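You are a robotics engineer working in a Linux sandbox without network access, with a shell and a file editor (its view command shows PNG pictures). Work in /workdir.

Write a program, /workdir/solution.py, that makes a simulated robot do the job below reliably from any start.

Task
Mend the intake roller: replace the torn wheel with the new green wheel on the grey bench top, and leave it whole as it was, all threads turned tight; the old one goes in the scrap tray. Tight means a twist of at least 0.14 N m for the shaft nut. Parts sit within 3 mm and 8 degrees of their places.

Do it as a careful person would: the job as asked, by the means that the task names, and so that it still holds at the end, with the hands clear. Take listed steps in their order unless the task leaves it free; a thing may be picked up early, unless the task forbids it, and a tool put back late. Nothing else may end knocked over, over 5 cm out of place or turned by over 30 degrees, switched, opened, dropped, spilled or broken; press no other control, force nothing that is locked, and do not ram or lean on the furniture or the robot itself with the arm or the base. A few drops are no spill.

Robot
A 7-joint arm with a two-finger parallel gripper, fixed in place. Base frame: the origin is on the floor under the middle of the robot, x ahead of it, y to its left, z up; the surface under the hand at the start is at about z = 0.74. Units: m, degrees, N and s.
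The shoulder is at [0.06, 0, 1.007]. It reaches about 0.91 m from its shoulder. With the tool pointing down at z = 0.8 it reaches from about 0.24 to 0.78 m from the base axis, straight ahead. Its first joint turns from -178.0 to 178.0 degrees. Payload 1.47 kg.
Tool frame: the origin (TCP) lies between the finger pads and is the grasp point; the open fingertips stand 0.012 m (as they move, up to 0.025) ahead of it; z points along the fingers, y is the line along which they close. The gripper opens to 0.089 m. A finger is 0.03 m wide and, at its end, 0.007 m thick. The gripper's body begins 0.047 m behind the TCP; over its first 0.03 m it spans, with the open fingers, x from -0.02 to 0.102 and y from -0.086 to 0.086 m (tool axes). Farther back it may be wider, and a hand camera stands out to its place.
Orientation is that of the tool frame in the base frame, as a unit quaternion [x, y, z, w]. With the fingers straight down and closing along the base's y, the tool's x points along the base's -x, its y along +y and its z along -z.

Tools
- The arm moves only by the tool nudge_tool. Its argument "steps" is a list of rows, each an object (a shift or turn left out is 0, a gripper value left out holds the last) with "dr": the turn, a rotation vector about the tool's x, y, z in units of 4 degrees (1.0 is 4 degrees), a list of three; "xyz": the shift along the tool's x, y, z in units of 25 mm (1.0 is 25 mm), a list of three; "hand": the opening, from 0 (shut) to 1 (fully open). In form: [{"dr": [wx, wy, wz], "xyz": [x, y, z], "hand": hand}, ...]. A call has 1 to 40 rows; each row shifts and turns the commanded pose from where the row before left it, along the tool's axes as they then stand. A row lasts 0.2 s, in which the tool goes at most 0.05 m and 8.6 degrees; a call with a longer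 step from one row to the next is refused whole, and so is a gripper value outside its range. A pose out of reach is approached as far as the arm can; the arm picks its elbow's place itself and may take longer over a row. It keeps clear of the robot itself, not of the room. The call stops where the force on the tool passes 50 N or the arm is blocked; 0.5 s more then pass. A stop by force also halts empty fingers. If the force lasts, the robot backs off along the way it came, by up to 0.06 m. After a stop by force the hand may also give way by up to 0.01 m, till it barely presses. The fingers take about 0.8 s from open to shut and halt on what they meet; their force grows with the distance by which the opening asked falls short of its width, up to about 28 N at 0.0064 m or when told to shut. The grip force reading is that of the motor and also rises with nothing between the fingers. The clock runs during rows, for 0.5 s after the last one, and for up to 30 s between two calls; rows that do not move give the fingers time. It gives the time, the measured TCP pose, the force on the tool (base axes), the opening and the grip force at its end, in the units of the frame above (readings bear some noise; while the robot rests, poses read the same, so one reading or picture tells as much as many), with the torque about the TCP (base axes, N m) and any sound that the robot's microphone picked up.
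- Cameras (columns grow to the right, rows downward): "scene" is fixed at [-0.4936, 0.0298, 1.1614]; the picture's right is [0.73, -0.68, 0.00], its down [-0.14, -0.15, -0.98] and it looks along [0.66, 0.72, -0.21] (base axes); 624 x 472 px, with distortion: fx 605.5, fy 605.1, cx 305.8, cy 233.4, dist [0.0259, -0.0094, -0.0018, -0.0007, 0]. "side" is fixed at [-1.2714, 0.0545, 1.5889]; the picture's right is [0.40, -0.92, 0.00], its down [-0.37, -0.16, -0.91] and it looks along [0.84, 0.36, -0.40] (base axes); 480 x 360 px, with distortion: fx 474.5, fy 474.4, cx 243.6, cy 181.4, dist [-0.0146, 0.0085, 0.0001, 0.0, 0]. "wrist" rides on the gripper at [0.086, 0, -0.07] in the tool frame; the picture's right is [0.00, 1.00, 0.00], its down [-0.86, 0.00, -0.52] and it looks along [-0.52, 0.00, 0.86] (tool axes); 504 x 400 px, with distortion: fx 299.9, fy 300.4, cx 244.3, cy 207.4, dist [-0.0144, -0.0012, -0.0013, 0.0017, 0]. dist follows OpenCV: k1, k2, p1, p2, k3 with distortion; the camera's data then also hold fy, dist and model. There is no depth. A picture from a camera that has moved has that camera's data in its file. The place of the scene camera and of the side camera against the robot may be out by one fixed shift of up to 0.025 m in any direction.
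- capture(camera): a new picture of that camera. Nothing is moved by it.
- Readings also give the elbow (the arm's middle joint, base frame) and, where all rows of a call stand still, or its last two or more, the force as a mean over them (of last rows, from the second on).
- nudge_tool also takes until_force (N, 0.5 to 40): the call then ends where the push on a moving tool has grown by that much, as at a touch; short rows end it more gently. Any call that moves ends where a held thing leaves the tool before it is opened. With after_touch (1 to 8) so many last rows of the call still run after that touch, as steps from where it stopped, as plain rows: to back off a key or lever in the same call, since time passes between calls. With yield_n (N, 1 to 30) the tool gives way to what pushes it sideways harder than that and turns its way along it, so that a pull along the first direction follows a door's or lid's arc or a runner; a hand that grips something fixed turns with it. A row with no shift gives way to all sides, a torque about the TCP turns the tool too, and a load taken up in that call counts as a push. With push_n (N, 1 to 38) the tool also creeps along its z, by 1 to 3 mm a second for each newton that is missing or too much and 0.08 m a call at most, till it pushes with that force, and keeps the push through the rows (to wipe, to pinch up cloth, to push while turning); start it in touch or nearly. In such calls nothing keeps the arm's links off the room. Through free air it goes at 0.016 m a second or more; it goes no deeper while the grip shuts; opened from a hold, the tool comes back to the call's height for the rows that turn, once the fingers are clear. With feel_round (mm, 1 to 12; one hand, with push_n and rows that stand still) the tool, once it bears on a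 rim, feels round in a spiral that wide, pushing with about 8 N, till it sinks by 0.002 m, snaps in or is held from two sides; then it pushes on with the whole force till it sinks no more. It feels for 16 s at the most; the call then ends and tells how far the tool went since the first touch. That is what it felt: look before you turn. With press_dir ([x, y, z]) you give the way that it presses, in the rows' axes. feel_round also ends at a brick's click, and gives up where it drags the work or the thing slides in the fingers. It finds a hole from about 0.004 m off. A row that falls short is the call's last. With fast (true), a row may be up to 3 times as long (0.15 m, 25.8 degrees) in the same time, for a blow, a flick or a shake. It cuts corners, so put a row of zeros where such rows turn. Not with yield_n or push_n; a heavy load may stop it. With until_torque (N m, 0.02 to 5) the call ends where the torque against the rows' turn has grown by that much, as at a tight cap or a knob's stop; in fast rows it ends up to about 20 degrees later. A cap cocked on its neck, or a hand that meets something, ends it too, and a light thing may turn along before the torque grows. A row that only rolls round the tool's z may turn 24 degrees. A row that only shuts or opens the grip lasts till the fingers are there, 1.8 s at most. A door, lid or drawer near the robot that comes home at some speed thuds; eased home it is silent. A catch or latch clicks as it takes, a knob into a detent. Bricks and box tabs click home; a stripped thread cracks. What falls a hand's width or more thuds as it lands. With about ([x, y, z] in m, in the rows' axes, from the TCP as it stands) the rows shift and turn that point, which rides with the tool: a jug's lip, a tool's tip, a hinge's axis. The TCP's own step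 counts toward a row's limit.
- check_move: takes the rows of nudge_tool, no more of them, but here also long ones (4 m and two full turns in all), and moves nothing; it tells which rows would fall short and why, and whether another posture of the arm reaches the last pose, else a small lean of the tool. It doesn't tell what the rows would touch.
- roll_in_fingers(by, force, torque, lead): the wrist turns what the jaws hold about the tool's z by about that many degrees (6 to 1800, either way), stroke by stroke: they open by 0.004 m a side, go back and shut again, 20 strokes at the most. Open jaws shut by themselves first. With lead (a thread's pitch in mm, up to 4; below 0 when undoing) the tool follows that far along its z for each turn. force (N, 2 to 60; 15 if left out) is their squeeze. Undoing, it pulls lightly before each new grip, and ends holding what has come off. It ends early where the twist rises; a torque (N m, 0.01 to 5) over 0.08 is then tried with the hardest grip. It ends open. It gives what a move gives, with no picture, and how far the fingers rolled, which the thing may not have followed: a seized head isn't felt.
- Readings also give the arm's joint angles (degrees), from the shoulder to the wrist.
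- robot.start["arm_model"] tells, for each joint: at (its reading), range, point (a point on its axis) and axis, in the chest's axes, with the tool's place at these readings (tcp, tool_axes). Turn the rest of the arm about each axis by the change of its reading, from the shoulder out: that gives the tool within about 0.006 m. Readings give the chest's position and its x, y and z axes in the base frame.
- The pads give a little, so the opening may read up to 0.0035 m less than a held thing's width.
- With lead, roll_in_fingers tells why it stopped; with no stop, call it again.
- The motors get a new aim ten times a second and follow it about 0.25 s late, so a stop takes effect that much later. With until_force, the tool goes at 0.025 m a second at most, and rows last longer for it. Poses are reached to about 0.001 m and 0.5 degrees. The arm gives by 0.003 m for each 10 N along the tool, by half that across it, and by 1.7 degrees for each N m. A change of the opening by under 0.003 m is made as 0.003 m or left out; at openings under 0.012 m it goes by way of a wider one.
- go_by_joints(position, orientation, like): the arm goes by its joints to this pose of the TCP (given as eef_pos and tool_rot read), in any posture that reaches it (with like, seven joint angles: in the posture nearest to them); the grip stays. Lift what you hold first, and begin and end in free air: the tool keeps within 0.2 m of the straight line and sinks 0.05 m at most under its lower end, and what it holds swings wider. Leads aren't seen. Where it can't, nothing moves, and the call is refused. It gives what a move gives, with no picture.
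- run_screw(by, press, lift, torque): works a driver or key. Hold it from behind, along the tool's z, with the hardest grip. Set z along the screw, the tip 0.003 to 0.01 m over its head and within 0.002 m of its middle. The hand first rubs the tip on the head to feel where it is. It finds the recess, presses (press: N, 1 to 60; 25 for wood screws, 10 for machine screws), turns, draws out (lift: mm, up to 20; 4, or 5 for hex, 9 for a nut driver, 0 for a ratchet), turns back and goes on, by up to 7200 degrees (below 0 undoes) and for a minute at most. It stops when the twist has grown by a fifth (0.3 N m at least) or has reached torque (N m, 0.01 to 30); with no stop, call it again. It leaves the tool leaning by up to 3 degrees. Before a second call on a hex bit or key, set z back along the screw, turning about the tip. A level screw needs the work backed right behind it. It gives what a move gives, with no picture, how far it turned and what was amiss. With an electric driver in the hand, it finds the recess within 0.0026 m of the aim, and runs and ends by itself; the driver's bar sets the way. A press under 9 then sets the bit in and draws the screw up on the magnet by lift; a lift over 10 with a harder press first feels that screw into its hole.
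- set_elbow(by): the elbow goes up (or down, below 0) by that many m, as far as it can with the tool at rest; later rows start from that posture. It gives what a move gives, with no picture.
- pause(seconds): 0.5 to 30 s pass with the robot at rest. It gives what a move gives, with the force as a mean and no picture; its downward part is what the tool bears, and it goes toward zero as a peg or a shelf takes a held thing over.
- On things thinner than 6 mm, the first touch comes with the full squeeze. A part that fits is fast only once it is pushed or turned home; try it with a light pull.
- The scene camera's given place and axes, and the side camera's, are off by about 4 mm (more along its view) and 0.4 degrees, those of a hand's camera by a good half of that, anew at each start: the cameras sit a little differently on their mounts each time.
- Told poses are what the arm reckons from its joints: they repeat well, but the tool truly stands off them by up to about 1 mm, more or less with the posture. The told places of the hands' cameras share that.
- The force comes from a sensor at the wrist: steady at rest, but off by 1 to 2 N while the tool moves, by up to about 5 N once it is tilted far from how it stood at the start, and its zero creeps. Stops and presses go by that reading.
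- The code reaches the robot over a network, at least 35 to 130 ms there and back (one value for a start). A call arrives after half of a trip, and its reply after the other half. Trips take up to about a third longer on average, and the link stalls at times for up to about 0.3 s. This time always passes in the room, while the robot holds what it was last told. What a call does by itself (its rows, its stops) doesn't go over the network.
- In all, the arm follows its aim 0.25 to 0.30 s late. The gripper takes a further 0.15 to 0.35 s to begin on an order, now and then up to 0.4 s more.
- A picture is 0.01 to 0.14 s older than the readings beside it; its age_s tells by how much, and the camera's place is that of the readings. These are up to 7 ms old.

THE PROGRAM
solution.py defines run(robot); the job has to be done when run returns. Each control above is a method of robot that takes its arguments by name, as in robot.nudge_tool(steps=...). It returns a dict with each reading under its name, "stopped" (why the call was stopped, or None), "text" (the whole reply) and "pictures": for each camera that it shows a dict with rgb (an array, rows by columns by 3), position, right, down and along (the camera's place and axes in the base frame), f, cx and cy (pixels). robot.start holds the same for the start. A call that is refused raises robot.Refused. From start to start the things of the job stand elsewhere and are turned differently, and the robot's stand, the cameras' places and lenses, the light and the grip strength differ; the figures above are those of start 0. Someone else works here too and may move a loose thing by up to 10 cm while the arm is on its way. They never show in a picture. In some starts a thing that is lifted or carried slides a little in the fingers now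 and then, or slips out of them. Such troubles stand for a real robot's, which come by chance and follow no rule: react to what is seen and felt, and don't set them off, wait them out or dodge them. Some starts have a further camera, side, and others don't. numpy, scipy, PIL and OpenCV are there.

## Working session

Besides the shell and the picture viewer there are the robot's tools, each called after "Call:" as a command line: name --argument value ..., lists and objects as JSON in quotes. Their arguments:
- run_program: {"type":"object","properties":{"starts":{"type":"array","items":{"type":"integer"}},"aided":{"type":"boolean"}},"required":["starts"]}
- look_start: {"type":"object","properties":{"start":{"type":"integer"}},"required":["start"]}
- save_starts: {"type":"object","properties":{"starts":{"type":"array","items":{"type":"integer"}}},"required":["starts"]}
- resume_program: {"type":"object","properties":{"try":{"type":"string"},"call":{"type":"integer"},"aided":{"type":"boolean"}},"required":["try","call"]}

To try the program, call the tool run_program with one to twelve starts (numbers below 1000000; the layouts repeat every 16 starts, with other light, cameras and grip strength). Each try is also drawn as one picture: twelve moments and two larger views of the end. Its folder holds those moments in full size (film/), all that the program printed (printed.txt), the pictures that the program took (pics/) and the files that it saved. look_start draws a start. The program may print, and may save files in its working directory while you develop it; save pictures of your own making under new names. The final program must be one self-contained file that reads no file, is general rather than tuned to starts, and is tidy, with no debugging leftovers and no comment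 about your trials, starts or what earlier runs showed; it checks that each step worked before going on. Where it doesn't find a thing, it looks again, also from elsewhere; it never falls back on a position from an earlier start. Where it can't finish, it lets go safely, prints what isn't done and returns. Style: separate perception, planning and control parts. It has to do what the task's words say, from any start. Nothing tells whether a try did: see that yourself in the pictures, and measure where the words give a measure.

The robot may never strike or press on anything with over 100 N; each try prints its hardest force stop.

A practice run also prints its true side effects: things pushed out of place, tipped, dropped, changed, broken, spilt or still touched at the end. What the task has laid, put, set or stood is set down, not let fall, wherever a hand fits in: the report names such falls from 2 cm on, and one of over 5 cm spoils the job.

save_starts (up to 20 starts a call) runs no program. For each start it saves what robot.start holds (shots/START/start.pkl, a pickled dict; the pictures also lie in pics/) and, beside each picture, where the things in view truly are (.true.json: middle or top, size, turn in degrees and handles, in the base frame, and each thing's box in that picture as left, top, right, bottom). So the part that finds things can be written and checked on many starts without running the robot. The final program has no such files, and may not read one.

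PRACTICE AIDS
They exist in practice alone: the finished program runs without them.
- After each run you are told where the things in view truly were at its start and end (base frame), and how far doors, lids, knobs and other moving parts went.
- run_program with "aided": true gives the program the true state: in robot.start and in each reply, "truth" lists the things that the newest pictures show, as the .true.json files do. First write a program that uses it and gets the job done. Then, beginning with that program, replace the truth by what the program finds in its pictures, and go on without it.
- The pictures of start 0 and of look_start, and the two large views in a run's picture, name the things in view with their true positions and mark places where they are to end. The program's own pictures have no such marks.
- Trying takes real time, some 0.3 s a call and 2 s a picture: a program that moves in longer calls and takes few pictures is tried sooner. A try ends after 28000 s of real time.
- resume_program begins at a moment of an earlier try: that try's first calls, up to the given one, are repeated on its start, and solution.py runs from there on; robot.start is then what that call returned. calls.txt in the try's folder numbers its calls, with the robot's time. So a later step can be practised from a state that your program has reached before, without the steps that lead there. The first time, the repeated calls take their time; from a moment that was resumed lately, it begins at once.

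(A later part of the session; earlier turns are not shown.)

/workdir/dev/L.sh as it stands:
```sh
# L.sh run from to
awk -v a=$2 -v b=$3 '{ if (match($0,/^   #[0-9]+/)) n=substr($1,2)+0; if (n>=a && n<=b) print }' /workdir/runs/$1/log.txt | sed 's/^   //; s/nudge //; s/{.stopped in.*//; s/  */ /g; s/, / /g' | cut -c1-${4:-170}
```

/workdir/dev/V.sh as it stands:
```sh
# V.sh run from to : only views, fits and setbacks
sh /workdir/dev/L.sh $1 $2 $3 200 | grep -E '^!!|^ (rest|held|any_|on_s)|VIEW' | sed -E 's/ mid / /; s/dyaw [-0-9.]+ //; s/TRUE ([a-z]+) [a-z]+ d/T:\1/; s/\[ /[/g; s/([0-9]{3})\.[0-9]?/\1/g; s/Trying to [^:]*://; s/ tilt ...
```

Call:
run_program --starts '[32,33,35,36,39,40,41,42,43,44]' --aided true

```text
start 32: the program ran to its end; ended at 693 s after 422 calls; force stops 0; side effects: ir wheel1 on the floor; picture: runs/017_start32/film.png
truly, at the start (base frame, m): roller pulley middle [0.018, 0.665, 0.778], turned 0.0 degrees; green wheel middle [0.018, 0.665, 0.797], turned 0.0 degrees; hex spacer middle [0.018, 0.665, 0.818], turned 0.0 degrees; green wheel middle [0.164, 0.619, 0.751], turned 108.0 degrees; hex spacer middle [0.018, 0.665, 0.86], turned 0.0 degrees; green wheel middle [0.018, 0.665, 0.88], turned 0.0 degrees; shaft collar middle [0.018, 0.665, 0.897], turned 0.0 degrees; shaft nut middle [0.018, 0.665, 0.912], turned 0.0 degrees; torn wheel middle [0.018, 0.665, 0.839], turned 0.0 degrees; scrap tray top [0.353, 0.672, 0.744], turned -6.0 degrees
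truly, at the end (base frame, m): roller pulley middle [0.018, 0.665, 0.778], turned 0.0 degrees; green wheel middle [0.018, 0.665, 0.797], turned 0.0 degrees; hex spacer middle [0.018, 0.665, 0.818], turned 0.0 degrees; green wheel middle [-0.8, 1.048, 0.011], turned -150.0 degrees; hex spacer middle [0.183, 0.506, 0.75], turned -17.0 degrees; green wheel middle [0.048, 0.451, 0.751], turned -2.0 degrees; shaft collar middle [-0.034, 0.544, 0.746], turned 16.0 degrees; shaft nut middle [0.092, 0.565, 0.747], turned 6.0 degrees; torn wheel middle [0.353, 0.672, 0.755], turned -7.0 degrees; scrap tray top [0.353, 0.672, 0.744], turned -6.0 degrees
[103 v11] INJECT nut [102.1 546.  970.7]
[106 v11] part has left fingers.
[137 v15] INJECT collar [-50.6 523.9 970.5]
[140 v15] part has left fingers.
[252 v30] INJECT new wheel [ 18.9 654.4 970.2]
[255 v30] part has left fingers.
[297 v41] new wheel is not in sight.
[339 v52] new wheel is not in sight.
[382 v63] new wheel is not in sight.
[421 v74] new wheel is not in sight.
[421 v74] Not done: put on new wheel, and all that follows it.

start 33: the program ran to its end; ended at 1421 s after 734 calls; force stops 0; side effects: ir torn was dropped, not set down; picture: runs/017_start33/film.png
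truly, at the start (base frame, m): roller pulley middle [0.529, -0.412, 0.778], turned -135.0 degrees; green wheel middle [0.529, -0.412, 0.797], turned -135.0 degrees; hex spacer middle [0.529, -0.412, 0.818], turned -135.0 degrees; green wheel middle [0.441, -0.533, 0.751], turned -137.0 degrees; hex spacer middle [0.529, -0.412, 0.86], turned -135.0 degrees; green wheel middle [0.529, -0.412, 0.88], turned -135.0 degrees; shaft collar middle [0.529, -0.412, 0.897], turned -135.0 degrees; shaft nut middle [0.529, -0.412, 0.912], turned -135.0 degrees; torn wheel middle [0.529, -0.412, 0.839], turned -135.0 degrees; scrap tray top [0.315, -0.625, 0.744], turned -105.0 degrees
truly, at the end (base frame, m): roller pulley middle [0.529, -0.412, 0.778], turned -135.0 degrees; green wheel middle [0.529, -0.412, 0.797], turned -135.0 degrees; hex spacer middle [0.529, -0.412, 0.818], turned -135.0 degrees; green wheel middle [0.44, -0.533, 0.751], turned -137.0 degrees; hex spacer middle [0.303, -0.457, 0.75], turned -156.0 degrees; green wheel middle [0.578, -0.196, 0.751], turned -110.0 degrees; shaft collar middle [0.362, -0.422, 0.746], turned -145.0 degrees; shaft nut middle [0.529, -0.252, 0.747], turned -156.0 degrees; torn wheel middle [0.438, -0.407, 0.755], turned 165.0 degrees; white standoff middle [0.821, -0.084, 0.768], turned -135.0 degrees; white standoff middle [0.786, -0.119, 0.768], turned -135.0 degrees; guard nut middle [0.751, -0.155, 0.758], turned -135.0 degrees; guard board middle [0.797, -0.165, 0.751], turned -135.0 degrees; fuse guard middle [0.822, -0.191, 0.763], turned -135.0 degrees; guard nut middle [0.715, -0.19, 0.758], turned -135.0 degrees; module board middle [1.189, 0.192, 0.75], turned -135.0 degrees
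[210 v23] INJECT middle wheel [ 393.9 -551.8  971.1]
[213 v23] part has left fingers.
[258 v31] middle wheel needs a new grip.
[280 v34] INJECT middle wheel [ 526.  -270.3  970.1]
[283 v34] part has left fingers.
[331 v48] middle wheel is not in sight.
[421 v70] middle wheel is not in sight.
[457 v78] middle wheel is no longer as it was.
[503 v86] INJECT middle wheel [ 477.7 -352.1  969.6]
[506 v86] part has left fingers.
[623 v113] middle wheel is not in sight.
[733 v139] middle wheel is not in sight.
[733 v139] Not done: lay torn wheel in scrap tray, and all that follows it.

start 35: the program ran to its end; ended at 926 s after 426 calls; force stops 0; side effects: none; picture: runs/017_start35/film.png
truly, at the start (base frame, m): roller pulley middle [0.168, 0.615, 0.778], turned 0.0 degrees; green wheel middle [0.168, 0.615, 0.797], turned 0.0 degrees; hex spacer middle [0.168, 0.615, 0.818], turned 0.0 degrees; green wheel middle [0.236, 0.708, 0.751], turned -99.0 degrees; hex spacer middle [0.168, 0.615, 0.86], turned 0.0 degrees; green wheel middle [0.168, 0.615, 0.88], turned 0.0 degrees; shaft collar middle [0.168, 0.615, 0.897], turned 0.0 degrees; shaft nut middle [0.168, 0.615, 0.912], turned 0.0 degrees; torn wheel middle [0.168, 0.615, 0.839], turned 0.0 degrees; scrap tray top [0.361, 0.54, 0.744], turned -23.0 degrees
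truly, at the end (base frame, m): roller pulley middle [0.168, 0.615, 0.778], turned 0.0 degrees; green wheel middle [0.168, 0.615, 0.797], turned 0.0 degrees; hex spacer middle [0.168, 0.615, 0.818], turned 0.0 degrees; green wheel middle [0.236, 0.708, 0.751], turned -99.0 degrees; hex spacer middle [0.168, 0.615, 0.86], turned 0.0 degrees; green wheel middle [0.063, 0.509, 0.751], turned -116.0 degrees; shaft collar middle [0.061, 0.454, 0.746], turned -11.0 degrees; shaft nut middle [-0.016, 0.606, 0.747], turned 52.0 degrees; torn wheel middle [0.168, 0.615, 0.839], turned 0.0 degrees; scrap tray top [0.361, 0.54, 0.744], turned -23.0 degrees; guard nut middle [-0.121, 0.59, 0.758], turned 0.0 degrees; guard nut middle [-0.171, 0.59, 0.758], turned 0.0 degrees; white standoff middle [-0.221, 0.59, 0.768], turned 0.0 degrees; fuse guard middle [-0.196, 0.666, 0.763], turned 0.0 degrees; guard board middle [-0.196, 0.63, 0.751], turned 0.0 degrees
[99 v10] INJECT nut [ 87.8 602.  970. ]
[102 v10] part has left fingers.
[132 v14] INJECT collar [ 80.5 542.9 970.4]
[135 v14] part has left fingers.
[164 v18] INJECT top wheel [ 26.  529.7 970.7]
[167 v18] part has left fingers.
[213 v30] top wheel is not in sight.
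[253 v40] top wheel is no longer as it was.
[302 v52] top wheel is not in sight.
[342 v62] top wheel is no longer as it was.
[384 v74] top wheel is not in sight.
[425 v86] top wheel is not in sight.
[425 v86] Not done: take off top wheel, and all that follows it.

start 36: the program ran to its end; ended at 887 s after 524 calls; force stops 0; side effects: none; picture: runs/017_start36/film.png
truly, at the start (base frame, m): roller pulley middle [0.665, 0.183, 0.778], turned -90.0 degrees; green wheel middle [0.665, 0.183, 0.797], turned -90.0 degrees; hex spacer middle [0.665, 0.183, 0.818], turned -90.0 degrees; green wheel middle [0.628, 0.019, 0.751], turned -46.0 degrees; hex spacer middle [0.665, 0.183, 0.86], turned -90.0 degrees; green wheel middle [0.665, 0.183, 0.88], turned -90.0 degrees; shaft collar middle [0.665, 0.183, 0.897], turned -90.0 degrees; shaft nut middle [0.665, 0.183, 0.912], turned -90.0 degrees; torn wheel middle [0.665, 0.183, 0.839], turned -90.0 degrees; scrap tray top [0.613, -0.121, 0.744], turned -69.0 degrees
truly, at the end (base frame, m): roller pulley middle [0.665, 0.183, 0.778], turned -90.0 degrees; green wheel middle [0.665, 0.183, 0.797], turned -90.0 degrees; hex spacer middle [0.665, 0.183, 0.818], turned -90.0 degrees; green wheel middle [0.665, 0.183, 0.839], turned -30.0 degrees; hex spacer middle [0.665, 0.183, 0.86], turned -90.0 degrees; green wheel middle [0.665, 0.183, 0.88], turned -90.0 degrees; shaft collar middle [0.665, 0.183, 0.897], turned -90.0 degrees; shaft nut middle [0.665, 0.183, 0.912], turned 3.0 degrees; torn wheel middle [0.614, -0.121, 0.755], turned 66.0 degrees; scrap tray top [0.614, -0.121, 0.744], turned -69.0 degrees; scrap tray middle [0.614, -0.121, 0.76], turned -69.0 degrees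; intake roller leaflet middle [0.91, 0.249, 0.873], turned -97.0 degrees; guard nut middle [0.64, 0.472, 0.758], turned -90.0 degrees
[137 v14] INJECT collar [575.6 319.1 821.6]
[140 v14] part has left fingers.
[205 v22] INJECT upper spacer [505.4  55.6 777.2]
[208 v22] arm stopped in row: injected drop.
[215 v23] INJECT upper spacer [504.3  55.5 970.9]
[218 v23] part has left fingers.
[246 v27] INJECT middle wheel [ 611.5 -100.5  969.9]
[249 v27] part has left fingers.
[419 v48] fingers did not close on nut.
[524 v56] The roller is mended.

start 39: the program ran to its end; ended at 1192 s after 664 calls; force stops 0; side effects: ir torn was dropped, not set down; picture: runs/017_start39/film.png
truly, at the start (base frame, m): roller pulley middle [0.665, 0.183, 0.778], turned -90.0 degrees; green wheel middle [0.665, 0.183, 0.797], turned -90.0 degrees; hex spacer middle [0.665, 0.183, 0.818], turned -90.0 degrees; green wheel middle [0.767, 0.14, 0.751], turned 34.0 degrees; hex spacer middle [0.665, 0.183, 0.86], turned -90.0 degrees; green wheel middle [0.665, 0.183, 0.88], turned -90.0 degrees; shaft collar middle [0.665, 0.183, 0.897], turned -90.0 degrees; shaft nut middle [0.665, 0.183, 0.912], turned -90.0 degrees; torn wheel middle [0.665, 0.183, 0.839], turned -90.0 degrees; scrap tray top [0.65, -0.129, 0.744], turned -57.0 degrees
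truly, at the end (base frame, m): roller pulley middle [0.665, 0.183, 0.778], turned -89.0 degrees; green wheel middle [0.665, 0.183, 0.797], turned -89.0 degrees; hex spacer middle [0.665, 0.183, 0.818], turned -89.0 degrees; green wheel middle [0.665, 0.183, 0.839], turned 31.0 degrees; hex spacer middle [0.665, 0.183, 0.859], turned -90.0 degrees; green wheel middle [0.665, 0.183, 0.88], turned -90.0 degrees; shaft collar middle [0.665, 0.183, 0.897], turned -91.0 degrees; shaft nut middle [0.665, 0.183, 0.912], turned -89.0 degrees; torn wheel middle [0.652, -0.129, 0.755], turned -86.0 degrees; scrap tray top [0.651, -0.128, 0.744], turned -57.0 degrees; scrap tray middle [0.651, -0.128, 0.76], turned -57.0 degrees; guard nut middle [0.64, 0.472, 0.758], turned -90.0 degrees; intake roller leaflet middle [0.962, 0.233, 0.873], turned -94.0 degrees
[208 v23] INJECT middle wheel [ 640.7 -135.1  822.7]
[211 v23] part has left fingers.
[266 v32] new wheel is no longer as it was.
[297 v36] INJECT new wheel [727.   77.5 969.2]
[300 v36] part has left fingers.
[327 v40] INJECT new wheel [729.7  88.9 940.1]
[330 v40] part has left fingers.
[465 v56] INJECT nut [530.3 246.8 944.3]
[468 v56] part has left fingers.
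[511 v63] nut needs a new grip.
[564 v73] nut needs a new grip.
[664 v79] The roller is mended.

start 40: the program ran to its end; ended at 716 s after 454 calls; force stops 0; side effects: ir wheel1 on the floor; picture: runs/017_start40/film.png
truly, at the start (base frame, m): roller pulley middle [0.483, 0.458, 0.778], turned -45.0 degrees; green wheel middle [0.483, 0.458, 0.797], turned -45.0 degrees; hex spacer middle [0.483, 0.458, 0.818], turned -45.0 degrees; green wheel middle [0.53, 0.541, 0.751], turned -51.0 degrees; hex spacer middle [0.483, 0.458, 0.86], turned -45.0 degrees; green wheel middle [0.483, 0.458, 0.88], turned -45.0 degrees; shaft collar middle [0.483, 0.458, 0.897], turned -45.0 degrees; shaft nut middle [0.483, 0.458, 0.912], turned -45.0 degrees; torn wheel middle [0.483, 0.458, 0.839], turned -45.0 degrees; scrap tray top [0.605, 0.304, 0.744], turned 76.0 degrees; scrap tray middle [0.605, 0.304, 0.76], turned 76.0 degrees; guard nut middle [0.261, 0.645, 0.758], turned -45.0 degrees
truly, at the end (base frame, m): roller pulley middle [0.483, 0.458, 0.778], turned -45.0 degrees; green wheel middle [0.483, 0.458, 0.797], turned -45.0 degrees; hex spacer middle [0.483, 0.458, 0.818], turned -45.0 degrees; green wheel middle [0.611, 0.397, 0.025], turned 12.0 degrees; hex spacer middle [0.439, 0.278, 0.75], turned -56.0 degrees; green wheel middle [0.267, 0.503, 0.751], turned -5.0 degrees; shaft collar middle [0.353, 0.55, 0.746], turned -30.0 degrees; shaft nut middle [0.323, 0.459, 0.747], turned -68.0 degrees; torn wheel middle [0.606, 0.303, 0.755], turned -32.0 degrees; scrap tray top [0.606, 0.304, 0.744], turned 76.0 degrees; guard nut middle [0.261, 0.645, 0.758], turned -45.0 degrees; guard nut middle [0.225, 0.68,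 0.758], turned -45.0 degrees
[206 v23] INJECT middle wheel [545.1 378.3 971.8]
[209 v23] part has left fingers.
[245 v28] INJECT middle wheel [601.5 302.3 822.5]
[248 v28] part has left fingers.
[319 v38] INJECT new wheel [552.8 146.9 870.8]
[322 v38] part has left fingers.
[355 v48] new wheel is not in sight.
[387 v58] new wheel is not in sight.
[420 v68] new wheel is not in sight.
[453 v78] new wheel is not in sight.
[453 v78] Not done: put on new wheel, and all that follows it.

start 41: the program ran to its end; ended at 1111 s after 639 calls; force stops 0; side effects: none; picture: runs/017_start41/film.png
truly, at the start (base frame, m): roller pulley middle [0.529, -0.341, 0.778], turned -135.0 degrees; green wheel middle [0.529, -0.341, 0.797], turned -135.0 degrees; hex spacer middle [0.529, -0.341, 0.818], turned -135.0 degrees; green wheel middle [0.438, -0.464, 0.751], turned -1.0 degrees; hex spacer middle [0.529, -0.341, 0.86], turned -135.0 degrees; green wheel middle [0.529, -0.341, 0.88], turned -135.0 degrees; shaft collar middle [0.529, -0.341, 0.897], turned -135.0 degrees; shaft nut middle [0.529, -0.341, 0.912], turned -135.0 degrees; torn wheel middle [0.529, -0.341, 0.839], turned -135.0 degrees; scrap tray top [0.365, -0.609, 0.744], turned -165.0 degrees
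truly, at the end (base frame, m): roller pulley middle [0.529, -0.341, 0.778], turned -135.0 degrees; green wheel middle [0.529, -0.341, 0.797], turned -135.0 degrees; hex spacer middle [0.529, -0.341, 0.818], turned -135.0 degrees; green wheel middle [0.529, -0.341, 0.839], turned -15.0 degrees; hex spacer middle [0.528, -0.341, 0.859], turned -134.0 degrees; green wheel middle [0.529, -0.341, 0.88], turned 166.0 degrees; shaft collar middle [0.529, -0.341, 0.897], turned -15.0 degrees; shaft nut middle [0.529, -0.341, 0.912], turned -43.0 degrees; torn wheel middle [0.366, -0.609, 0.755], turned -171.0 degrees; scrap tray top [0.366, -0.609, 0.744], turned -165.0 degrees; intake roller leaflet middle [0.726, -0.485, 0.873], turned -136.0 degrees; guard nut middle [0.715, -0.119, 0.758], turned -135.0 degrees; scrap tray middle [0.366, -0.609, 0.76], turned -165.0 degrees; guard nut middle [0.751, -0.084, 0.758], turned -135.0 degrees
[131 v14] INJECT collar [ 395.4 -366.   969. ]
[134 v14] part has left fingers.
[162 v18] INJECT top wheel [ 544.6 -226.2  971.2]
[165 v18] part has left fingers.
[220 v25] INJECT middle wheel [ 362.  -599.8  823. ]
[223 v25] part has left fingers.
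[334 v40] INJECT top wheel [ 538.2 -271.2  969.5]
[337 v40] part has left fingers.
[382 v48] top wheel needs a new grip.
[415 v53] top wheel needs a new grip.
[449 v58] top wheel needs a new grip.
[483 v63] top wheel needs a new grip.
[639 v75] The roller is mended.

start 42: the program ran to its end; ended at 1047 s after 602 calls; force stops 0; side effects: ir torn was dropped, not set down; picture: runs/017_start42/film.png
truly, at the start (base frame, m): roller pulley middle [0.599, -0.341, 0.778], turned -135.0 degrees; green wheel middle [0.599, -0.341, 0.797], turned -135.0 degrees; hex spacer middle [0.599, -0.341, 0.818], turned -135.0 degrees; green wheel middle [0.529, -0.479, 0.751], turned -18.0 degrees; hex spacer middle [0.599, -0.341, 0.86], turned -135.0 degrees; green wheel middle [0.599, -0.341, 0.88], turned -135.0 degrees; shaft collar middle [0.599, -0.341, 0.897], turned -135.0 degrees; shaft nut middle [0.599, -0.341, 0.912], turned -135.0 degrees; torn wheel middle [0.599, -0.341, 0.839], turned -135.0 degrees; scrap tray top [0.425, -0.556, 0.744], turned -143.0 degrees
truly, at the end (base frame, m): roller pulley middle [0.599, -0.342, 0.778], turned -135.0 degrees; green wheel middle [0.599, -0.342, 0.797], turned -135.0 degrees; hex spacer middle [0.599, -0.342, 0.818], turned -135.0 degrees; green wheel middle [0.599, -0.342, 0.839], turned 45.0 degrees; hex spacer middle [0.599, -0.341, 0.859], turned -135.0 degrees; green wheel middle [0.599, -0.342, 0.88], turned 105.0 degrees; shaft collar middle [0.599, -0.341, 0.897], turned -136.0 degrees; shaft nut middle [0.599, -0.341, 0.912], turned -46.0 degrees; torn wheel middle [0.426, -0.556, 0.755], turned -162.0 degrees; scrap tray top [0.425, -0.556, 0.744], turned -143.0 degrees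; scrap tray middle [0.425, -0.556, 0.76], turned -143.0 degrees; guard nut middle [0.786, -0.119, 0.758], turned -135.0 degrees; guard nut middle [0.821, -0.084, 0.758], turned -135.0 degrees; intake roller leaflet middle [0.728, -0.629, 0.873], turned -136.0 degrees
[160 v17] INJECT top wheel [ 629.1 -138.1  971.1]
[163 v17] part has left fingers.
[217 v24] INJECT middle wheel [ 418.5 -546.9  854.1]
[220 v24] part has left fingers.
[339 v39] part has left fingers.
[385 v46] top wheel needs a new grip.
[402 v48] INJECT top wheel [ 556.3 -113.6  919.4]
[405 v48] part has left fingers.
[434 v52] INJECT top wheel [ 531.5 -297.5  969.5]
[437 v52] part has left fingers.
[602 v67] The roller is mended.

start 43: the program ran to its end; ended at 1228 s after 722 calls; force stops 0; side effects: none; picture: runs/017_start43/film.png
truly, at the start (base frame, m): roller pulley middle [0.458, -0.483, 0.778], turned -135.0 degrees; green wheel middle [0.458, -0.483, 0.797], turned -135.0 degrees; hex spacer middle [0.458, -0.483, 0.818], turned -135.0 degrees; green wheel middle [0.438, -0.602, 0.751], turned 124.0 degrees; hex spacer middle [0.458, -0.483, 0.86], turned -135.0 degrees; green wheel middle [0.458, -0.483, 0.88], turned -135.0 degrees; shaft collar middle [0.458, -0.483, 0.897], turned -135.0 degrees; shaft nut middle [0.458, -0.483, 0.912], turned -135.0 degrees; torn wheel middle [0.458, -0.483, 0.839], turned -135.0 degrees
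truly, at the end (base frame, m): roller pulley middle [0.458, -0.483, 0.778], turned -135.0 degrees; green wheel middle [0.458, -0.483, 0.797], turned -135.0 degrees; hex spacer middle [0.458, -0.483, 0.818], turned -135.0 degrees; green wheel middle [0.458, -0.483, 0.839], turned -135.0 degrees; hex spacer middle [0.458, -0.483, 0.859], turned -135.0 degrees; green wheel middle [0.458, -0.483, 0.88], turned -15.0 degrees; shaft collar middle [0.458, -0.482, 0.897], turned -135.0 degrees; shaft nut middle [0.458, -0.483, 0.912], turned 3.0 degrees; torn wheel middle [0.24, -0.744, 0.755], turned -113.0 degrees; guard nut middle [0.644, -0.261, 0.758], turned -135.0 degrees; intake roller leaflet middle [0.604, -0.69, 0.873], turned -139.0 degrees; guard nut middle [0.68, -0.225, 0.758], turned -135.0 degrees
[105 v11] part has left fingers.
[157 v18] INJECT top wheel [ 249.5 -483.8  970.6]
[160 v18] part has left fingers.
[234 v29] new wheel is no longer as it was.
[261 v33] INJECT new wheel [ 355.1 -540.3  969.2]
[264 v33] part has left fingers.
[309 v40] new wheel needs a new grip.
[329 v42] INJECT new wheel [ 346.4 -254.2  970.1]
[332 v42] part has left fingers.
[421 v52] INJECT top wheel [ 414.8 -236.   970.4]
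[424 v52] part has left fingers.
[478 v63] top wheel needs a new grip.
[510 v68] top wheel needs a new grip.
[543 v73] top wheel needs a new grip.
[722 v90] The roller is mended.

start 44: the program ran to its end; ended at 860 s after 487 calls; force stops 0; side effects: none; picture: runs/017_start44/film.png
truly, at the start (base frame, m): roller pulley middle [0.412, 0.529, 0.778], turned -45.0 degrees; green wheel middle [0.412, 0.529, 0.797], turned -45.0 degrees; hex spacer middle [0.412, 0.529, 0.818], turned -45.0 degrees; green wheel middle [0.512, 0.441, 0.751], turned -66.0 degrees; hex spacer middle [0.412, 0.529, 0.86], turned -45.0 degrees; green wheel middle [0.412, 0.529, 0.88], turned -45.0 degrees; shaft collar middle [0.412, 0.529, 0.897], turned -45.0 degrees; shaft nut middle [0.412, 0.529, 0.912], turned -45.0 degrees; torn wheel middle [0.412, 0.529, 0.839], turned -45.0 degrees; scrap tray top [0.607, 0.269, 0.744], turned -73.0 degrees
truly, at the end (base frame, m): roller pulley middle [0.412, 0.529, 0.778], turned -45.0 degrees; green wheel middle [0.412, 0.529, 0.797], turned -45.0 degrees; hex spacer middle [0.412, 0.529, 0.818], turned -45.0 degrees; green wheel middle [0.412, 0.529, 0.839], turned -45.0 degrees; hex spacer middle [0.412, 0.529, 0.859], turned -45.0 degrees; green wheel middle [0.412, 0.529, 0.88], turned -44.0 degrees; shaft collar middle [0.412, 0.528, 0.897], turned -105.0 degrees; shaft nut middle [0.412, 0.529, 0.912], turned 45.0 degrees; torn wheel middle [0.607, 0.269, 0.755], turned -78.0 degrees; scrap tray top [0.607, 0.269, 0.744], turned -73.0 degrees; intake roller leaflet middle [0.538, 0.677, 0.873], turned -42.0 degrees; scrap tray middle [0.607, 0.269, 0.76], turned -73.0 degrees; guard nut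 middle [0.19, 0.715, 0.758], turned -45.0 degrees; guard nut middle [0.155, 0.751, 0.758], turned -45.0 degrees
[129 v14] INJECT collar [408.5 523.9 937. ]
[132 v14] part has left fingers.
[152 v16] INJECT collar [422.  363.8 851.4]
[155 v16] part has left fingers.
[212 v23] INJECT upper spacer [459.4 341.4 852.9]
[215 v23] part has left fingers.
[245 v27] INJECT middle wheel [578.4 288.5 970.8]
[248 v27] part has left fingers.
[487 v52] The roller is mended.
```

```bash
cd /workdir; sh dev/V.sh 017_start35 160 260; sh dev/V.sh 017_start33 275 340;  sh dev/V.sh 017_start33 500 560
```

```text
!! INJECT top wheel [26. 529 970]|!!  the part has left the fingers.
v19| any_ WHEEL [63.6 509 751 ] y4 t180 s0.58 T:green [0.6 0.2 0. ] t180| any_ WHEEL [63.1 508 763] y2 t180 s0.43 T:green [0.1 -0.5 12.1] t180
v20| any_ WHEEL [63.3 509 751 ] y5 t180 s0.57 T:green [0.3 0.3 -0. ] t180| any_ WHEEL [62.4 505 763 ] y3 t180 s0.42 T:green [-0.6 -3.3 12. ] t180
v21| any_ WHEEL [63.9 509 751 ] y5 t180 s0.55 T:green [0.9 0.2 -0. ] t180| any_ WHEEL [60.2 508 763] y3 t180 s0.40 T:green [-2.8 -0.9 12.1] t180
v22| any_ WHEEL [64.1 508 751 ] y4 t180 s0.52 T:green [1.1 -0.5 0. ] t180| any_ WHEEL [63. 511 763] y2 t180 s0.38 T:green [0. 2.5 12.1] t180
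v23| any_ WHEEL [63.5 508 751 ] y4 t180 s0.52 T:green [0.5 -0.5 -0. ] t180| any_ WHEEL [66.2 507 763] y3 t180 s0.38 T:green [3.2 -1.3 12.1] t180
v24| any_ WHEEL [64.2 508 751 ] y8 t180 s0.43 T:green [1.2 -0.5 0. ] t180| any_ WHEEL [63.5 509 763] y4 t180 s0.44 T:green [0.5 0.4 12.2] t180
v25| any_ WHEEL [63.4 507 763] y3 t180 s0.41 T:green [0.4 -1.8 12.1] t180
v26| any_ WHEEL [63.4 511 762] y13 t180 s0.21 T:green [0.4 2.5 11.7] t180
v27
v28| any_ WHEEL [64.1 509 751 ] y5 t180 s0.40 T:green [1.1 0.4 0. ] t180| any_ WHEEL [61.7 510 763] y4 t180 s0.36 T:green [-1.3 1.2 12.2] t180
v29
v30| any_ WHEEL [63.7 510 751 ] y9 t180 s0.40 T:green [0.7 1. 0. ] t180| any_ WHEEL [61.2 510 763] y3 t180 s0.37 T:green [-1.8 1.5 12.2] t180|!!  the top wheel is not in sight.
v31| any_ WHEEL [63. 509 751 ] y4 t180 s0.56 T:green [-0. 0.2 -0. ] t180| any_ WHEEL [63.2 507 763] y3 t180 s0.44 T:green [0.2 -1.6 12.1] t180
v32| any_ WHEEL [62.8 509 751 ] y4 t180 s0.57 T:green [-0.2 0.4 -0. ] t180| any_ WHEEL [62.7 504 763] y4 t180 s0.41 T:green [-0.3 -4.6 12.1] t180
v33| any_ WHEEL [63.3 509 751 ] y4 t180 s0.57 T:green [0.3 0.5 -0. ] t180| any_ WHEEL [59.8 507 763] y3 t180 s0.42 T:green [-3.2 -1.7 12.1] t180
v34| any_ WHEEL [63.8 508 751 ] y4 t180 s0.51 T:green [0.8 -1. -0. ] t180| any_ WHEEL [63.9 508 763] y-1 t180 s0.38 T:green [0.9 -0.1 12.2] t180
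v35| any_ WHEEL [63.2 508 751 ] y4 t180 s0.54 T:green [0.2 -0.4 -0. ] t180| any_ WHEEL [67.2 506 763] y3 t180 s0.39 T:green [4.2 -2.6 12.1] t180
v36| any_ WHEEL [64.2 509 751 ] y4 t180 s0.45 T:green [1.2 0. 0. ] t180| any_ WHEEL [64.2 509 763] y3 t180 s0.45 T:green [1.2 0.9 12.2] t180
v37| any_ WHEEL [63.7 508 763] y3 t180 s0.41 T:green [0.7 -1. 12.1] t180
v38| any_ WHEEL [63.5 512 762] y3 t180 s0.29 T:green [0.5 3.2 11.8] t180
v39
v40| rest WHEEL [63.4 519 762] y2 t180 s0.19 T:green [0.4 10.9 11.7] t180|!!  the top wheel is no longer as it was.
v41| any_ WHEEL [63.5 508 751 ] y4 t180 s0.58 T:green [0.5 -0.6 -0. ] t180| any_ WHEEL [63.6 506 763] y3 t180 s0.43 T:green [0.6 -2.3 12.1] t180
v42| any_ WHEEL [63.1 508 751 ] y5 t180 s0.58 T:green [0.1 -0.4 -0. ] t180| any_ WHEEL [63.2 503 763] y3 t180 s0.41 T:green [0.2 -5.1 12.1] t180|
!! INJECT middle wheel [526 -270 970]|!!  the part has left the fingers.
v35| rest TRAY [314 -625 760] y75 t0 s0.70 T:scrap [-0.5 -0.1 0.8] t0
v36
v37
v38
v39
v40| any_ TORN_WHEEL [707 -218 765] y-136 t90 s0.16 T:guard [-7.8 -28.5 7.3] t0| any_ TORN_WHEEL [282 -472 765] y-169 t90 s0.30 T:torn [1.1 -0.6 0.4] t90| any_ TORN_WHEEL [290 -458 785] y-179 t90 s0.25 T:torn [9.9 13.5 20.3] t90
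v41| any_ TORN_WHEEL [276 -471 765] y-4 t90 s0.25 T:torn [-5. 0.1 0.4] t90
v42| any_ TORN_WHEEL [385 -635 767] y-31 t68 s0.08 T:scrap [70.2 -10.5 23.6] tNone| any_ TORN_WHEEL [269 -474 767] y176 t63 s0.22 T:torn [-11.1 -2.3 2.6] t90| any_ TORN_WHEEL [280 -466 787] y176 t63 s0.22 T:torn [-0.3 5.4 22.6] t90
v43| any_ TORN_WHEEL [332 -731 765] y104 t90 s0.04 T:scrap [17.1 -106 5.3] t0| any_ None s0.00 | any_ None s0.00 | any_ TORN_WHEEL [277 -490 767] y-167 t65 s0.26 T:torn [-3.5 -18.7 2.6] t90
v44| any_ TORN_WHEEL [275 -486 765] y-169 t90 s0.27 T:torn [-5.1 -14.4 0.3] t90
v45| any_ TORN_WHEEL [280 -475 765] y15 t90 s0.16 T:torn [-0.5 -3.9 0.4] t90
v46
v47| any_ TORN_WHEEL [276 -695 765] y31 t90 s0.01 T:scrap [-38.4 -70.5 5.3] t0| any_ TORN_WHEEL [268 -491 767] y9 t76 s0.25 T:torn [-12.4 -19.4 2.3] t90
v48|!!  the middle wheel is not in sight.
v49| rest TRAY [314 -625 760] y75 t0 s0.69 T:scrap [-0.6 -0.8 0.9] t0
v50| any_ TORN_WHEEL [273 -472 765] y1 t90 s0.29 T:torn [-7.3 -0.8 0.3] t90| any_ TORN_WHEEL [-21.5 -420 767] y-122 t69 s0.17 T:torn [-302 51.8 2.6] t90
v51| any_ TORN_WHEEL [281 -472 765] y-168 t90 s0.36 T:torn [0.8 -0.6 0.3] t90|
!! INJECT middle wheel [477 -352 969]|!!  the part has left the fingers.
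v87| rest TRAY [314 -625 761 ] y75 t0 s0.71 T:scrap [-0.5 -0.3 1. ] t0
v88| any_ TORN_WHEEL [700 -235 767] y74 t67 s0.06 T:guard [-14.6 -45.6 9.6] t0| any_ TORN_WHEEL [437 -407 759] y93 t21 s0.31 T:torn [-0.5 -0.7 4.4] t10
v89| any_ TORN_WHEEL [437 -407 750] y44 t0 s0.34 T:torn [-0.4 -0.3 -4.1] t10
v90| any_ TORN_WHEEL [437 -406 751] y41 t0 s0.18 T:torn [-0.4 0.1 -3.7] t10
v91| any_ TORN_WHEEL [676 -206 766] y47 t48 s0.54 T:guard [-38.2 -16.3 8.1] t0| any_ TORN_WHEEL [438 -409 750] y45 t0 s0.28 T:torn [0.6 -2.6 -4.1] t10
v92| any_ TORN_WHEEL [438 -406 750] y44 t0 s0.35 T:torn [0.2 0.3 -4.1] t10
v93| any_ TORN_WHEEL [437 -406 751] y42 t0 s0.21 T:torn [-0.2 0.6 -3.6] t10
v94| any_ TORN_WHEEL [439 -407 756] y152 t14 s0.34 T:torn [1.4 -0.1 1.8] t10
v95| any_ TORN_WHEEL [438 -406 750] y44 t0 s0.34 T:torn [0.4 0.2 -4.1] t10
v96| any_ TORN_WHEEL [437 -406 751] y41 t0 s0.19 T:torn [-0.1 0.4 -3.7] t10
v97| any_ None s0.00 | any_ TORN_WHEEL [450 -542 767] y106 t70 s0.07 T:green [10.1 -9.9 16.6] t0| any_ TORN_WHEEL [452 -530 789] y-30 t69 s0.08 T:green [12.7 2.4 38.7] t0| any_ TORN_WHEEL [516 -467 750] y5 t180 s0.14 T:roller [-12.3 -55.6 -27.1] t0| any_ TORN_WHEEL [381 -614 765] y-1 t90 s0.14 T:scrap [66.5 10.9 5.3] t0| any_ TORN_WHEEL [435 -406 750] y44 t0 s0.33 T:torn [-2.1 0.8 -4.1] t10
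v98| any_ TORN_WHEEL [437 -406 750] y44 t0 s0.34 T:torn [-0.3 0.3 -4.1] t10
v99| any_ TORN_WHEEL [437 -406 751] y44 t0 s0.23 T:torn [-0.5 0.7 -3.7] t10|
```

```bash
cd /workdir; sh dev/V.sh 017_start39 200 245; sh dev/V.sh 017_start42 210 260; for r in runs/0*/; do grep -B2 "left the fingers" $r/log.txt 2>/dev/null | grep -B1 -A1 -v INJECT | grep '#' | grep -v "injected" | cut -c1-110 | sed "s|^|$r|"; done | head -50
```

```text
!! INJECT middle wheel [640 -135 822]|!!  the part has left the fingers.
v24| rest TRAY [650 -129 760] y-147 t0 s0.67 T:scrap [0.1 -0.1 0.2] t0
v25| any_ TORN_WHEEL [696 -219 767] y-75 t66 s0.00 T:torn [46.3 -83.4 12.5] t0| any_ None s0.00 | any_ TORN_WHEEL [650 -136 754] y44 t0 s0.42 T:torn [0.2 -0.4 -0.2] t0| any_ TORN_WHEEL [467 -387 767] y-100 t67 s0.15 T:torn [-182 -251 12.5] t0
v26| any_ TORN_WHEEL [649 -136 754] y44 t0 s0.40 T:torn [-0.1 -0.7 -0.3] t0
v27| any_ TORN_WHEEL [649 -136 755 ] y44 t0 s0.42 T:torn [-0.5 -0.4 0. ] t0
v28| rest TORN_WHEEL [649 -136 754] y44 t0 s0.41 T:torn [-0.5 -0.3 -0.1] t0
v29| held TORN_WHEEL [649 -129 805 ] y34 t0 s0.48 slid [-0.3 -0. 0.2] [0. -0.1 -0.1] T:torn [-0.7 -0.1 0. ] t0| rest TRAY [650 -128 759] y-147 t0 s0.57 T:scrap [-0. -0.3 -0.1] t0|
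!! INJECT middle wheel [418 -546 854]|!!  the part has left the fingers.
v25| rest TRAY [425 -555 760] y127 t0 s0.74 T:scrap [0.9 0.3 0.5] t0
v26| any_ TORN_WHEEL [373 -602 765] y-178 t90 s0.07 T:torn [-41.6 -44.5 10.4] t0| any_ TORN_WHEEL [510 -499 765] y-118 t90 s0.22 T:green [-18.2 -20. 14.4] t0| any_ TORN_WHEEL [499 -496 788] y-133 t90 s0.17 T:green [-29.6 -17.1 37.1] t0| any_ TORN_WHEEL [416 -558 755 ] y27 t0 s0.41 T:torn [1.9 -0.1 -0. ] t0
v27| any_ TORN_WHEEL [417 -557 754] y27 t0 s0.41 T:torn [2. 0.5 -0.1] t0
v28| any_ TORN_WHEEL [416 -557 755] y28 t0 s0.46 T:torn [1.5 0.7 0.4] t0
v29| rest TORN_WHEEL [416 -557 755] y28 t0 s0.39 T:torn [1.6 0.7 0.1] t0
v30| held TORN_WHEEL [427 -554 803] y18 t1 s0.46 slid [-0.5 -0.1 0.3] [-0. 0.5 0.2] T:torn [1.4 1.4 -0.2] t0| rest TRAY [426 -555 759] y-142 t0 s0.62 T:scrap [1.2 0.5 -0.2] t0|
runs/011_start19/   #269 t429.5 nudge n5 [153.9 536.2 970. ] [-0.1 30.9] F [0.0, -0.5, -0.1] Tz -0.02 op 38.6 0.0 row 5: the he
runs/011_start19/   #270 t430.6 pause n0 [153.9 536.2 970. ] [-0.1 30.9] F [0.0, -0.5, -0.2] Tz -0.02 op 38.6 0.1  
runs/011_start23/   #213 t342.7 nudge n6 [763.1 132.  928.6] [60.3 30.8] F [0.1, -0.5, 0.1] Tz 0.01 op 38.4 0.1 row 5: the held
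runs/011_start23/   #214 t343.8 pause n0 [763.4 131.5 928.8] [60.3 30.9] F [0.2, -0.3, 0.0] Tz 0.01 op 38.4 0.0  
runs/011_start25/   #338 t552.0 nudge n1 [ 526.7 -340.8  966.8] [-125.9    1.3] F [-0.7, -0.1, 0.3] Tz -0.03 op 15.6 0.0 row 1:
runs/011_start25/   #339 t553.1 pause n0 [ 526.7 -340.8  966.7] [-125.9    1.3] F [-0.7, -0.2, 0.3] Tz -0.03 op 15.6 0.1  {'sto
runs/011_start26/   #185 t306.7 nudge n12 f5.0 [ 392.1 -270.4  785. ] [-0.2 31.1] F [0.5, 0.3, 1.5] Tz -0.05 op 9.6 0.1 row 11:
runs/011_start26/   #186 t307.8 pause n0 [ 392.1 -270.4  785.1] [-0.2 31. ] F [0.6, 0.1, 0.9] Tz -0.05 op 9.6 0.1  
runs/013_start18/   #95 t161.2 nudge n1 [564.8 181.8 970.2] [124.9   0. ] F [0.1, 0.7, -0.8] Tz 0.0 op 28.0 28.0  
runs/013_start18/   #96 t163.9 nudge n20 [517.1 262.2 970.1] [55.2  0. ] F [-0.2, 0.0, 0.6] Tz 0.0 op 14.8 0.0 row 12: the held
runs/013_start18/   #323 t490.0 nudge n6 [404.6 442.7 819.6] [-0. 31.] F [0.1, 1.0, 0.0] Tz -0.04 op 50.8 27.6  
runs/013_start18/   #324 t491.6 nudge n6 [405.2 442.8 969.1] [ 0.  31.2] F [0.0, 0.0, 0.0] Tz 0.0 op 38.8 0.1 row 6: the held t
runs/013_start18/   #630 t925.2 nudge n1 [606.6  35.  768.8] [-0.1 -0.1] F [0.1, 0.6, 0.3] Tz 0.01 op 28.0 28.3  
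runs/013_start18/   #631 t927.0 nudge n6 [606.1  35.1 818.6] [-0.1 -0.1] F [0.6, 0.1, 0.0] Tz 0.0 op 22.0 1.9  
runs/013_start19/   #146 t243.6 nudge n8 [-17.3 487.  970. ] [25.6 30.8] F [-0.6, -0.1, -0.6] Tz -0.07 op 50.3 28.2  
runs/013_start19/   #147 t245.1 nudge n5 [-17.8 487.4 831.4] [25.7 30.9] F [-0.7, -0.2, -0.1] Tz -0.08 op 38.6 0.0 row 5: the h
runs/013_start19/   #245 t402.9 nudge n5 [218.4 420.7 969.8] [-0.  30.8] F [0.2, 0.1, 0.3] Tz -0.02 op 20.7 28.5  
runs/013_start19/   #246 t404.7 nudge n5 [153.5 536.3 969.7] [ 0.1 30.8] F [0.1, -0.1, 0.3] Tz -0.03 op 9.4 0.1 row 5: the held
runs/013_start29/   #96 t164.6 nudge n6 [ 241.4 -508.9  846.3] [-0.1  0.1] F [0.3, 0.0, 0.2] Tz -0.01 op 14.8 0.0 row 5: the he
runs/013_start29/   #98 t166.5 go_by n0 [ 241.4 -508.9  846.3] [-0.1  0.1] F [0.7, 0.1, 0.1] Tz -0.01 op 14.8 0.0  
runs/013_start29/   #328 t517.8 nudge n14 [ 309.2 -467.3  971. ] [-24.5  -7.7] F [0.9, -0.3, 0.9] Tz 0.02 op 15.5 0.0 row 9: th
runs/013_start31/   #326 t528.6 nudge n6 [ 555.1 -195.7  971.1] [-0.1  0.1] F [-0.6, -0.1, -0.5] Tz 0.01 op 15.7 0.0 row 6: the
runs/016_start33/   #416 t640.0 nudge n3 [ 521.7 -406.3  971.7] [-1.3 32.3] F [-0.2, -0.2, 0.4] Tz 0.0 op 15.6 0.1 row 3: the h
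runs/016_start34/   #330 t522.0 nudge n6 [385.8 364.  819.1] [-0.2 30.8] F [-0.4, -0.3, 0.3] Tz 0.0 op 50.4 27.9  
runs/016_start34/   #331 t523.2 nudge n6 [385.9 363.8 890.9] [-0.  30.6] F [-0.6, -0.2, 0.4] Tz -0.03 op 38.9 0.1 row 3: the he
runs/017_start42/   #337 t597.2 nudge n6 [ 641.  -125.9  928.4] [-0.2 60. ] F [1.5, 0.8, -0.5] Tz -0.14 op 38.8 0.0 row 5: the 
runs/017_start43/   #102 t189.1 nudge n1 [ 458.2 -482.9  970.7] [125.   -0.1] F [0.2, 0.0, 0.0] Tz -0.02 op 27.6 27.9  
runs/017_start43/   #103 t192.2 nudge n20 [ 365.  -473.7  970.3] [52.4  0.1] F [0.2, 0.3, 0.6] Tz -0.01 op 14.8 0.0 row 12: the
```

```bash
cd /workdir; sh dev/L.sh 017_start39 204 252 125 | grep -v "^ any\|^ rest"; echo; sh dev/L.sh 017_start41 217 262 125| grep -v "^ any\|^ rest"
```

```text
#204 t374.2 n1 [654.5 179.2 969.3] [-0.1 31.1] F [-0.6 -0.1 -0.5] Tz -0.01 op 50.8 28.4 
#205 t377.2 n12 [ 641.2 -135.6 969.4] [45.7 31.2] F [-0.8 0.1 -0.4] Tz -0.02 op 50.8 28.3 
!! INJECT middle wheel [ 640.7 -135.1 822.7]
#209 t382.2 n5 [ 640.7 -135.1 822.7] [45.7 31.2] F [-0.6 -0.2 -0.4] Tz -0.01 op 38.4 0.0 row: injected drop 
!! Trying to lay the torn wheel in the scrap tray: the part has left the fingers.
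> back_off
#212 t385.7 n1 [ 640.7 -135.1 822.7] [45.7 31.2] F [-0.5 -0.2 -0.3] Tz -0.01 op 42.5 0.2 
#213 t392.4 n30 f12 [ 639.8 -136.2 969.3] [45.8 31.2] F [-0.7 0.0 -0.2] Tz -0.04 op 42.5 0.0 
> scrap middle wheel
> find tray
#214 t394.8 n8 [ 552.3 -108.5 969. ] [-0. 31.1] F [-0.2 -0.1 -0.1] Tz 0.03 op 42.5 0.0 
 VIEW v24
> find middle wheel
#217 t397.5 n1 [ 550.7 -108.8 969.3] [ 0.1 31. ] F [-0.3 -0.3 0.0] Tz 0.04 op 42.5 0.0 
 VIEW v25
> search middle wheel
> study middle wheel
#220 t412.2 n1 [ 552.4 -115.1 969.3] [ 0.1 31. ] F [-0.5 -0.1 0.1] Tz 0.03 op 42.5 0.0 
 VIEW v26
#223 t418.8 n1 [ 552.4 -114.9 969.2] [ 0.2 31. ] F [-0.7 -0.3 0.1] Tz 0.04 op 66.3 0.1 
#225 t420.7 n5 [ 649.2 -137.7 969.9] [0.3 0.1] F [0.0 0.3 0.4] Tz 0.0 op 66.3 0.0 
#226 t422.4 n5 [ 649.3 -137.9 834.1] [0.2 0.1] F [-0.7 -0.3 0.3] Tz 0.01 op 66.3 0.0 
 VIEW v27
< study True
> pick_up middle wheel
#231 t435.2 n1 [ 648.9 -137.6 833.6] [0.2 0.1] F [-0.5 -0.2 -0.2] Tz 0.0 op 66.3 0.1 
#232 t436.9 n5 [ 648.6 -137.4 969.1] [0.3 0.1] F [-0.4 -0.5 -0.2] Tz 0.0 op 66.3 0.0 
#233 t438.3 n3 [ 644.5 -137.4 969.4] [10.1 10. ] F [-0.5 -0.3 0.0] Tz 0.0 op 66.3 0.0 
#234 t440.0 n5 [ 645.3 -136.3 826.8] [10. 10.] F [-0.3 -0.5 -0.2] Tz 0.0 op 66.3 0.1 
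 VIEW v28
#237 t445.2 n13 f5 [ 644. -137.4 777.6] [10. 10.] F [-0.3 0.1 0.4] Tz 0.01 op 66.3 0.0 
#238 t446.1 n1 [ 646. -136.2 777.8] [10. 10.] F [-0.5 -0.3 0.1] Tz 0.02 op 66.3 0.1 
#239 t447.6 n1 [ 645.5 -135.4 777. ] [ 9.9 10. ] F [-0.3 -0.2 1.0] Tz 0.02 op 50.8 27.8 
#240 t449.5 n6 [ 645.2 -135.8 827. ] [10. 10.] F [-0.5 -0.1 0.0] Tz 0.01 op 50.8 28.5 
> set_down middle wheel
#242 t451.4 n5 [ 644.9 -136. 969.9] [9.9 9.9] F [-0.8 -0.1 -0.1] Tz 0.0 op 50.8 27.8 
#243 t452.5 n2 [ 645.6 -128. 970.1] [ 0.3 10. ] F [-0.2 -0.1 0.0] Tz 0.02 op 50.8 27.6 
#244 t454.2 n5 [ 645.9 -128.6 827.4] [-0.2 9.9] F [-0.6 -0.3 -0.2] Tz 0.01 op 50.8 27.4 
 VIEW v29
 held TORN_WHEEL mid [ 649.3 -129.1 805. ] yaw 34 tilt 0 s0.48 slid [-0.3 -0. 0.2] [ 0. -0.1 -0.1] TRUE torn wheel d [-0.7 -0
#247 t460.4 n1 [ 646.3 -128. 827.2] [-0.3 9.9] F [-0.5 -0.3 -0.3] Tz 0.03 op 50.8 27.7 
#248 t463.5 n12 f5 [ 647. -128.7 783.8] [-0.2 9.9] F [-0.4 -0.3 0.0] Tz 0.02 op 50.8 28.3 
#249 t466.0 n26 f3.5 [ 647.3 -128.5 777. ] [-0.2 9.9] F [-0.1 -0.1 0.5] Tz 0.01 op 50.8 27.5 row 9: TOUCH 
#252 t469.3 n1 [ 647.3 -128.5 777. ] [-0.2 9.9] F [-0.6 -0.1 0.2] Tz 0.02 op 59.2 0.0 

#217 t380.0 n11 [ 361.9 -599.7 970. ] [-9.9 30.8] F [0.2 -0.3 -0.1] Tz 0.01 op 50.4 28.2 
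!! INJECT middle wheel [ 362. -599.8 823. ]
#221 t385.3 n5 [ 362. -599.8 823. ] [-10.3 30.9] F [0.3 -0.1 -0.1] Tz 0.0 op 38.4 0.1 row: injected drop 
!! Trying to lay the torn wheel in the scrap tray: the part has left the fingers.
> back_off
#224 t388.6 n1 [ 362. -599.9 823. ] [-10.3 30.9] F [0.4 -0.1 0.0] Tz 0.0 op 42.3 0.0 
#225 t395.2 n30 f12 [ 362.5 -599.5 969.5] [-10.3 30.8] F [0.3 0.0 0.2] Tz 0.0 op 42.3 0.0 
> scrap middle wheel
> find tray
#226 t396.8 n4 [ 320.7 -519.3 969.6] [-0.1 31.3] F [0.5 0.0 0.1] Tz -0.01 op 42.3 0.0 
 VIEW v26
> find middle wheel
#229 t399.4 n1 [ 320.7 -519.5 969.4] [-0.2 31.2] F [0.6 -0.1 0.1] Tz -0.01 op 42.3 0.1 
 VIEW v27
> search middle wheel
> study middle wheel
#232 t411.9 n1 [ 320.2 -520.6 969.4] [-0.1 31.2] F [0.3 -0.1 0.1] Tz 0.01 op 42.3 0.1 
 VIEW v28
#235 t418.2 n1 [ 320.2 -520.6 969.3] [-0.1 31.2] F [0.5 -0.2 0.2] Tz -0.01 op 66.4 0.0 
#237 t420.1 n5 [ 365.4 -609.7 970.3] [-0. 0.3] F [0.4 0.1 0.7] Tz -0.01 op 66.4 0.2 
#238 t421.7 n5 [ 365.1 -610.2 834.4] [0.1 0.1] F [-0.1 -0.1 0.7] Tz -0.01 op 66.4 0.1 
 VIEW v29
< study True
> pick_up middle wheel
#243 t434.4 n1 [ 365. -610.1 833.9] [0.1 0.1] F [0.2 0.2 0.3] Tz 0.0 op 66.4 0.1 
#244 t436.1 n5 [ 365.3 -609.6 969.8] [0.1 0.2] F [0.1 0.2 0.3] Tz -0.01 op 66.4 0.2 
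#245 t437.5 n3 [ 363.2 -605.4 969.5] [-9.9 10.2] F [0.5 0.1 0.0] Tz 0.0 op 66.4 0.0 
#246 t439.3 n5 [ 363.6 -605.2 826.7] [-10. 10.] F [0.5 0.0 -0.1] Tz 0.0 op 66.4 0.0 
 VIEW v30
#249 t444.4 n13 f5 [ 363.5 -605.1 778.4] [-10. 10.] F [0.4 0.0 0.0] Tz 0.0 op 66.4 0.2 
#250 t445.8 n1 [ 363.6 -605. 778.7] [-10. 10.] F [0.2 0.1 0.4] Tz 0.0 op 50.4 27.7 
#251 t447.6 n6 [ 363.5 -604.9 828.5] [-10. 10.] F [0.0 0.0 -0.5] Tz 0.0 op 50.4 28.0 
> set_down middle wheel
#253 t448.6 n1 [ 364.5 -604.4 828.4] [-10.1 10. ] F [0.3 0.1 -0.5] Tz 0.0 op 50.4 27.9 
 VIEW v31
 held TORN_WHEEL mid [ 365.8 -607.9 804.8] yaw 69 tilt 0 s0.44 slid [-0.6 -0. 0.4] [-0. 0.4 0.2] TRUE torn wheel d [-0.2 0.1 
#256 t455.1 n1 [ 365.3 -605.6 829.6] [-10.1 9.7] F [0.2 -0.2 0.0] Tz 0.01 op 50.4 27.8 
#257 t458.1 n12 f5 [ 365. -605.6 785.3] [-10.1 9.7] F [0.2 -0.2 -0.3] Tz 0.0 op 50.4 27.7 
#258 t460.6 n26 f3.5 [ 365.3 -605.5 778.6] [-10.1 9.7] F [0.0 0.5 0.8] Tz -0.02 op 50.4 28.1 row 9: TOUCH 
#261 t464.2 n1 [ 365.4 -605.5 778.6] [-10.1 9.7] F [0.2 0.2 0.0] Tz 0.0 op 58.4 0.1 
#262 t466.1 n6 [ 364.7 -605.1 828.3] [-10.1 9.7] F [0.2 0.1 0.1] Tz 0.0 op 58.4 0.0 
 VIEW v32
< set_down True
> fit new wheel 3
> find new wheel
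```

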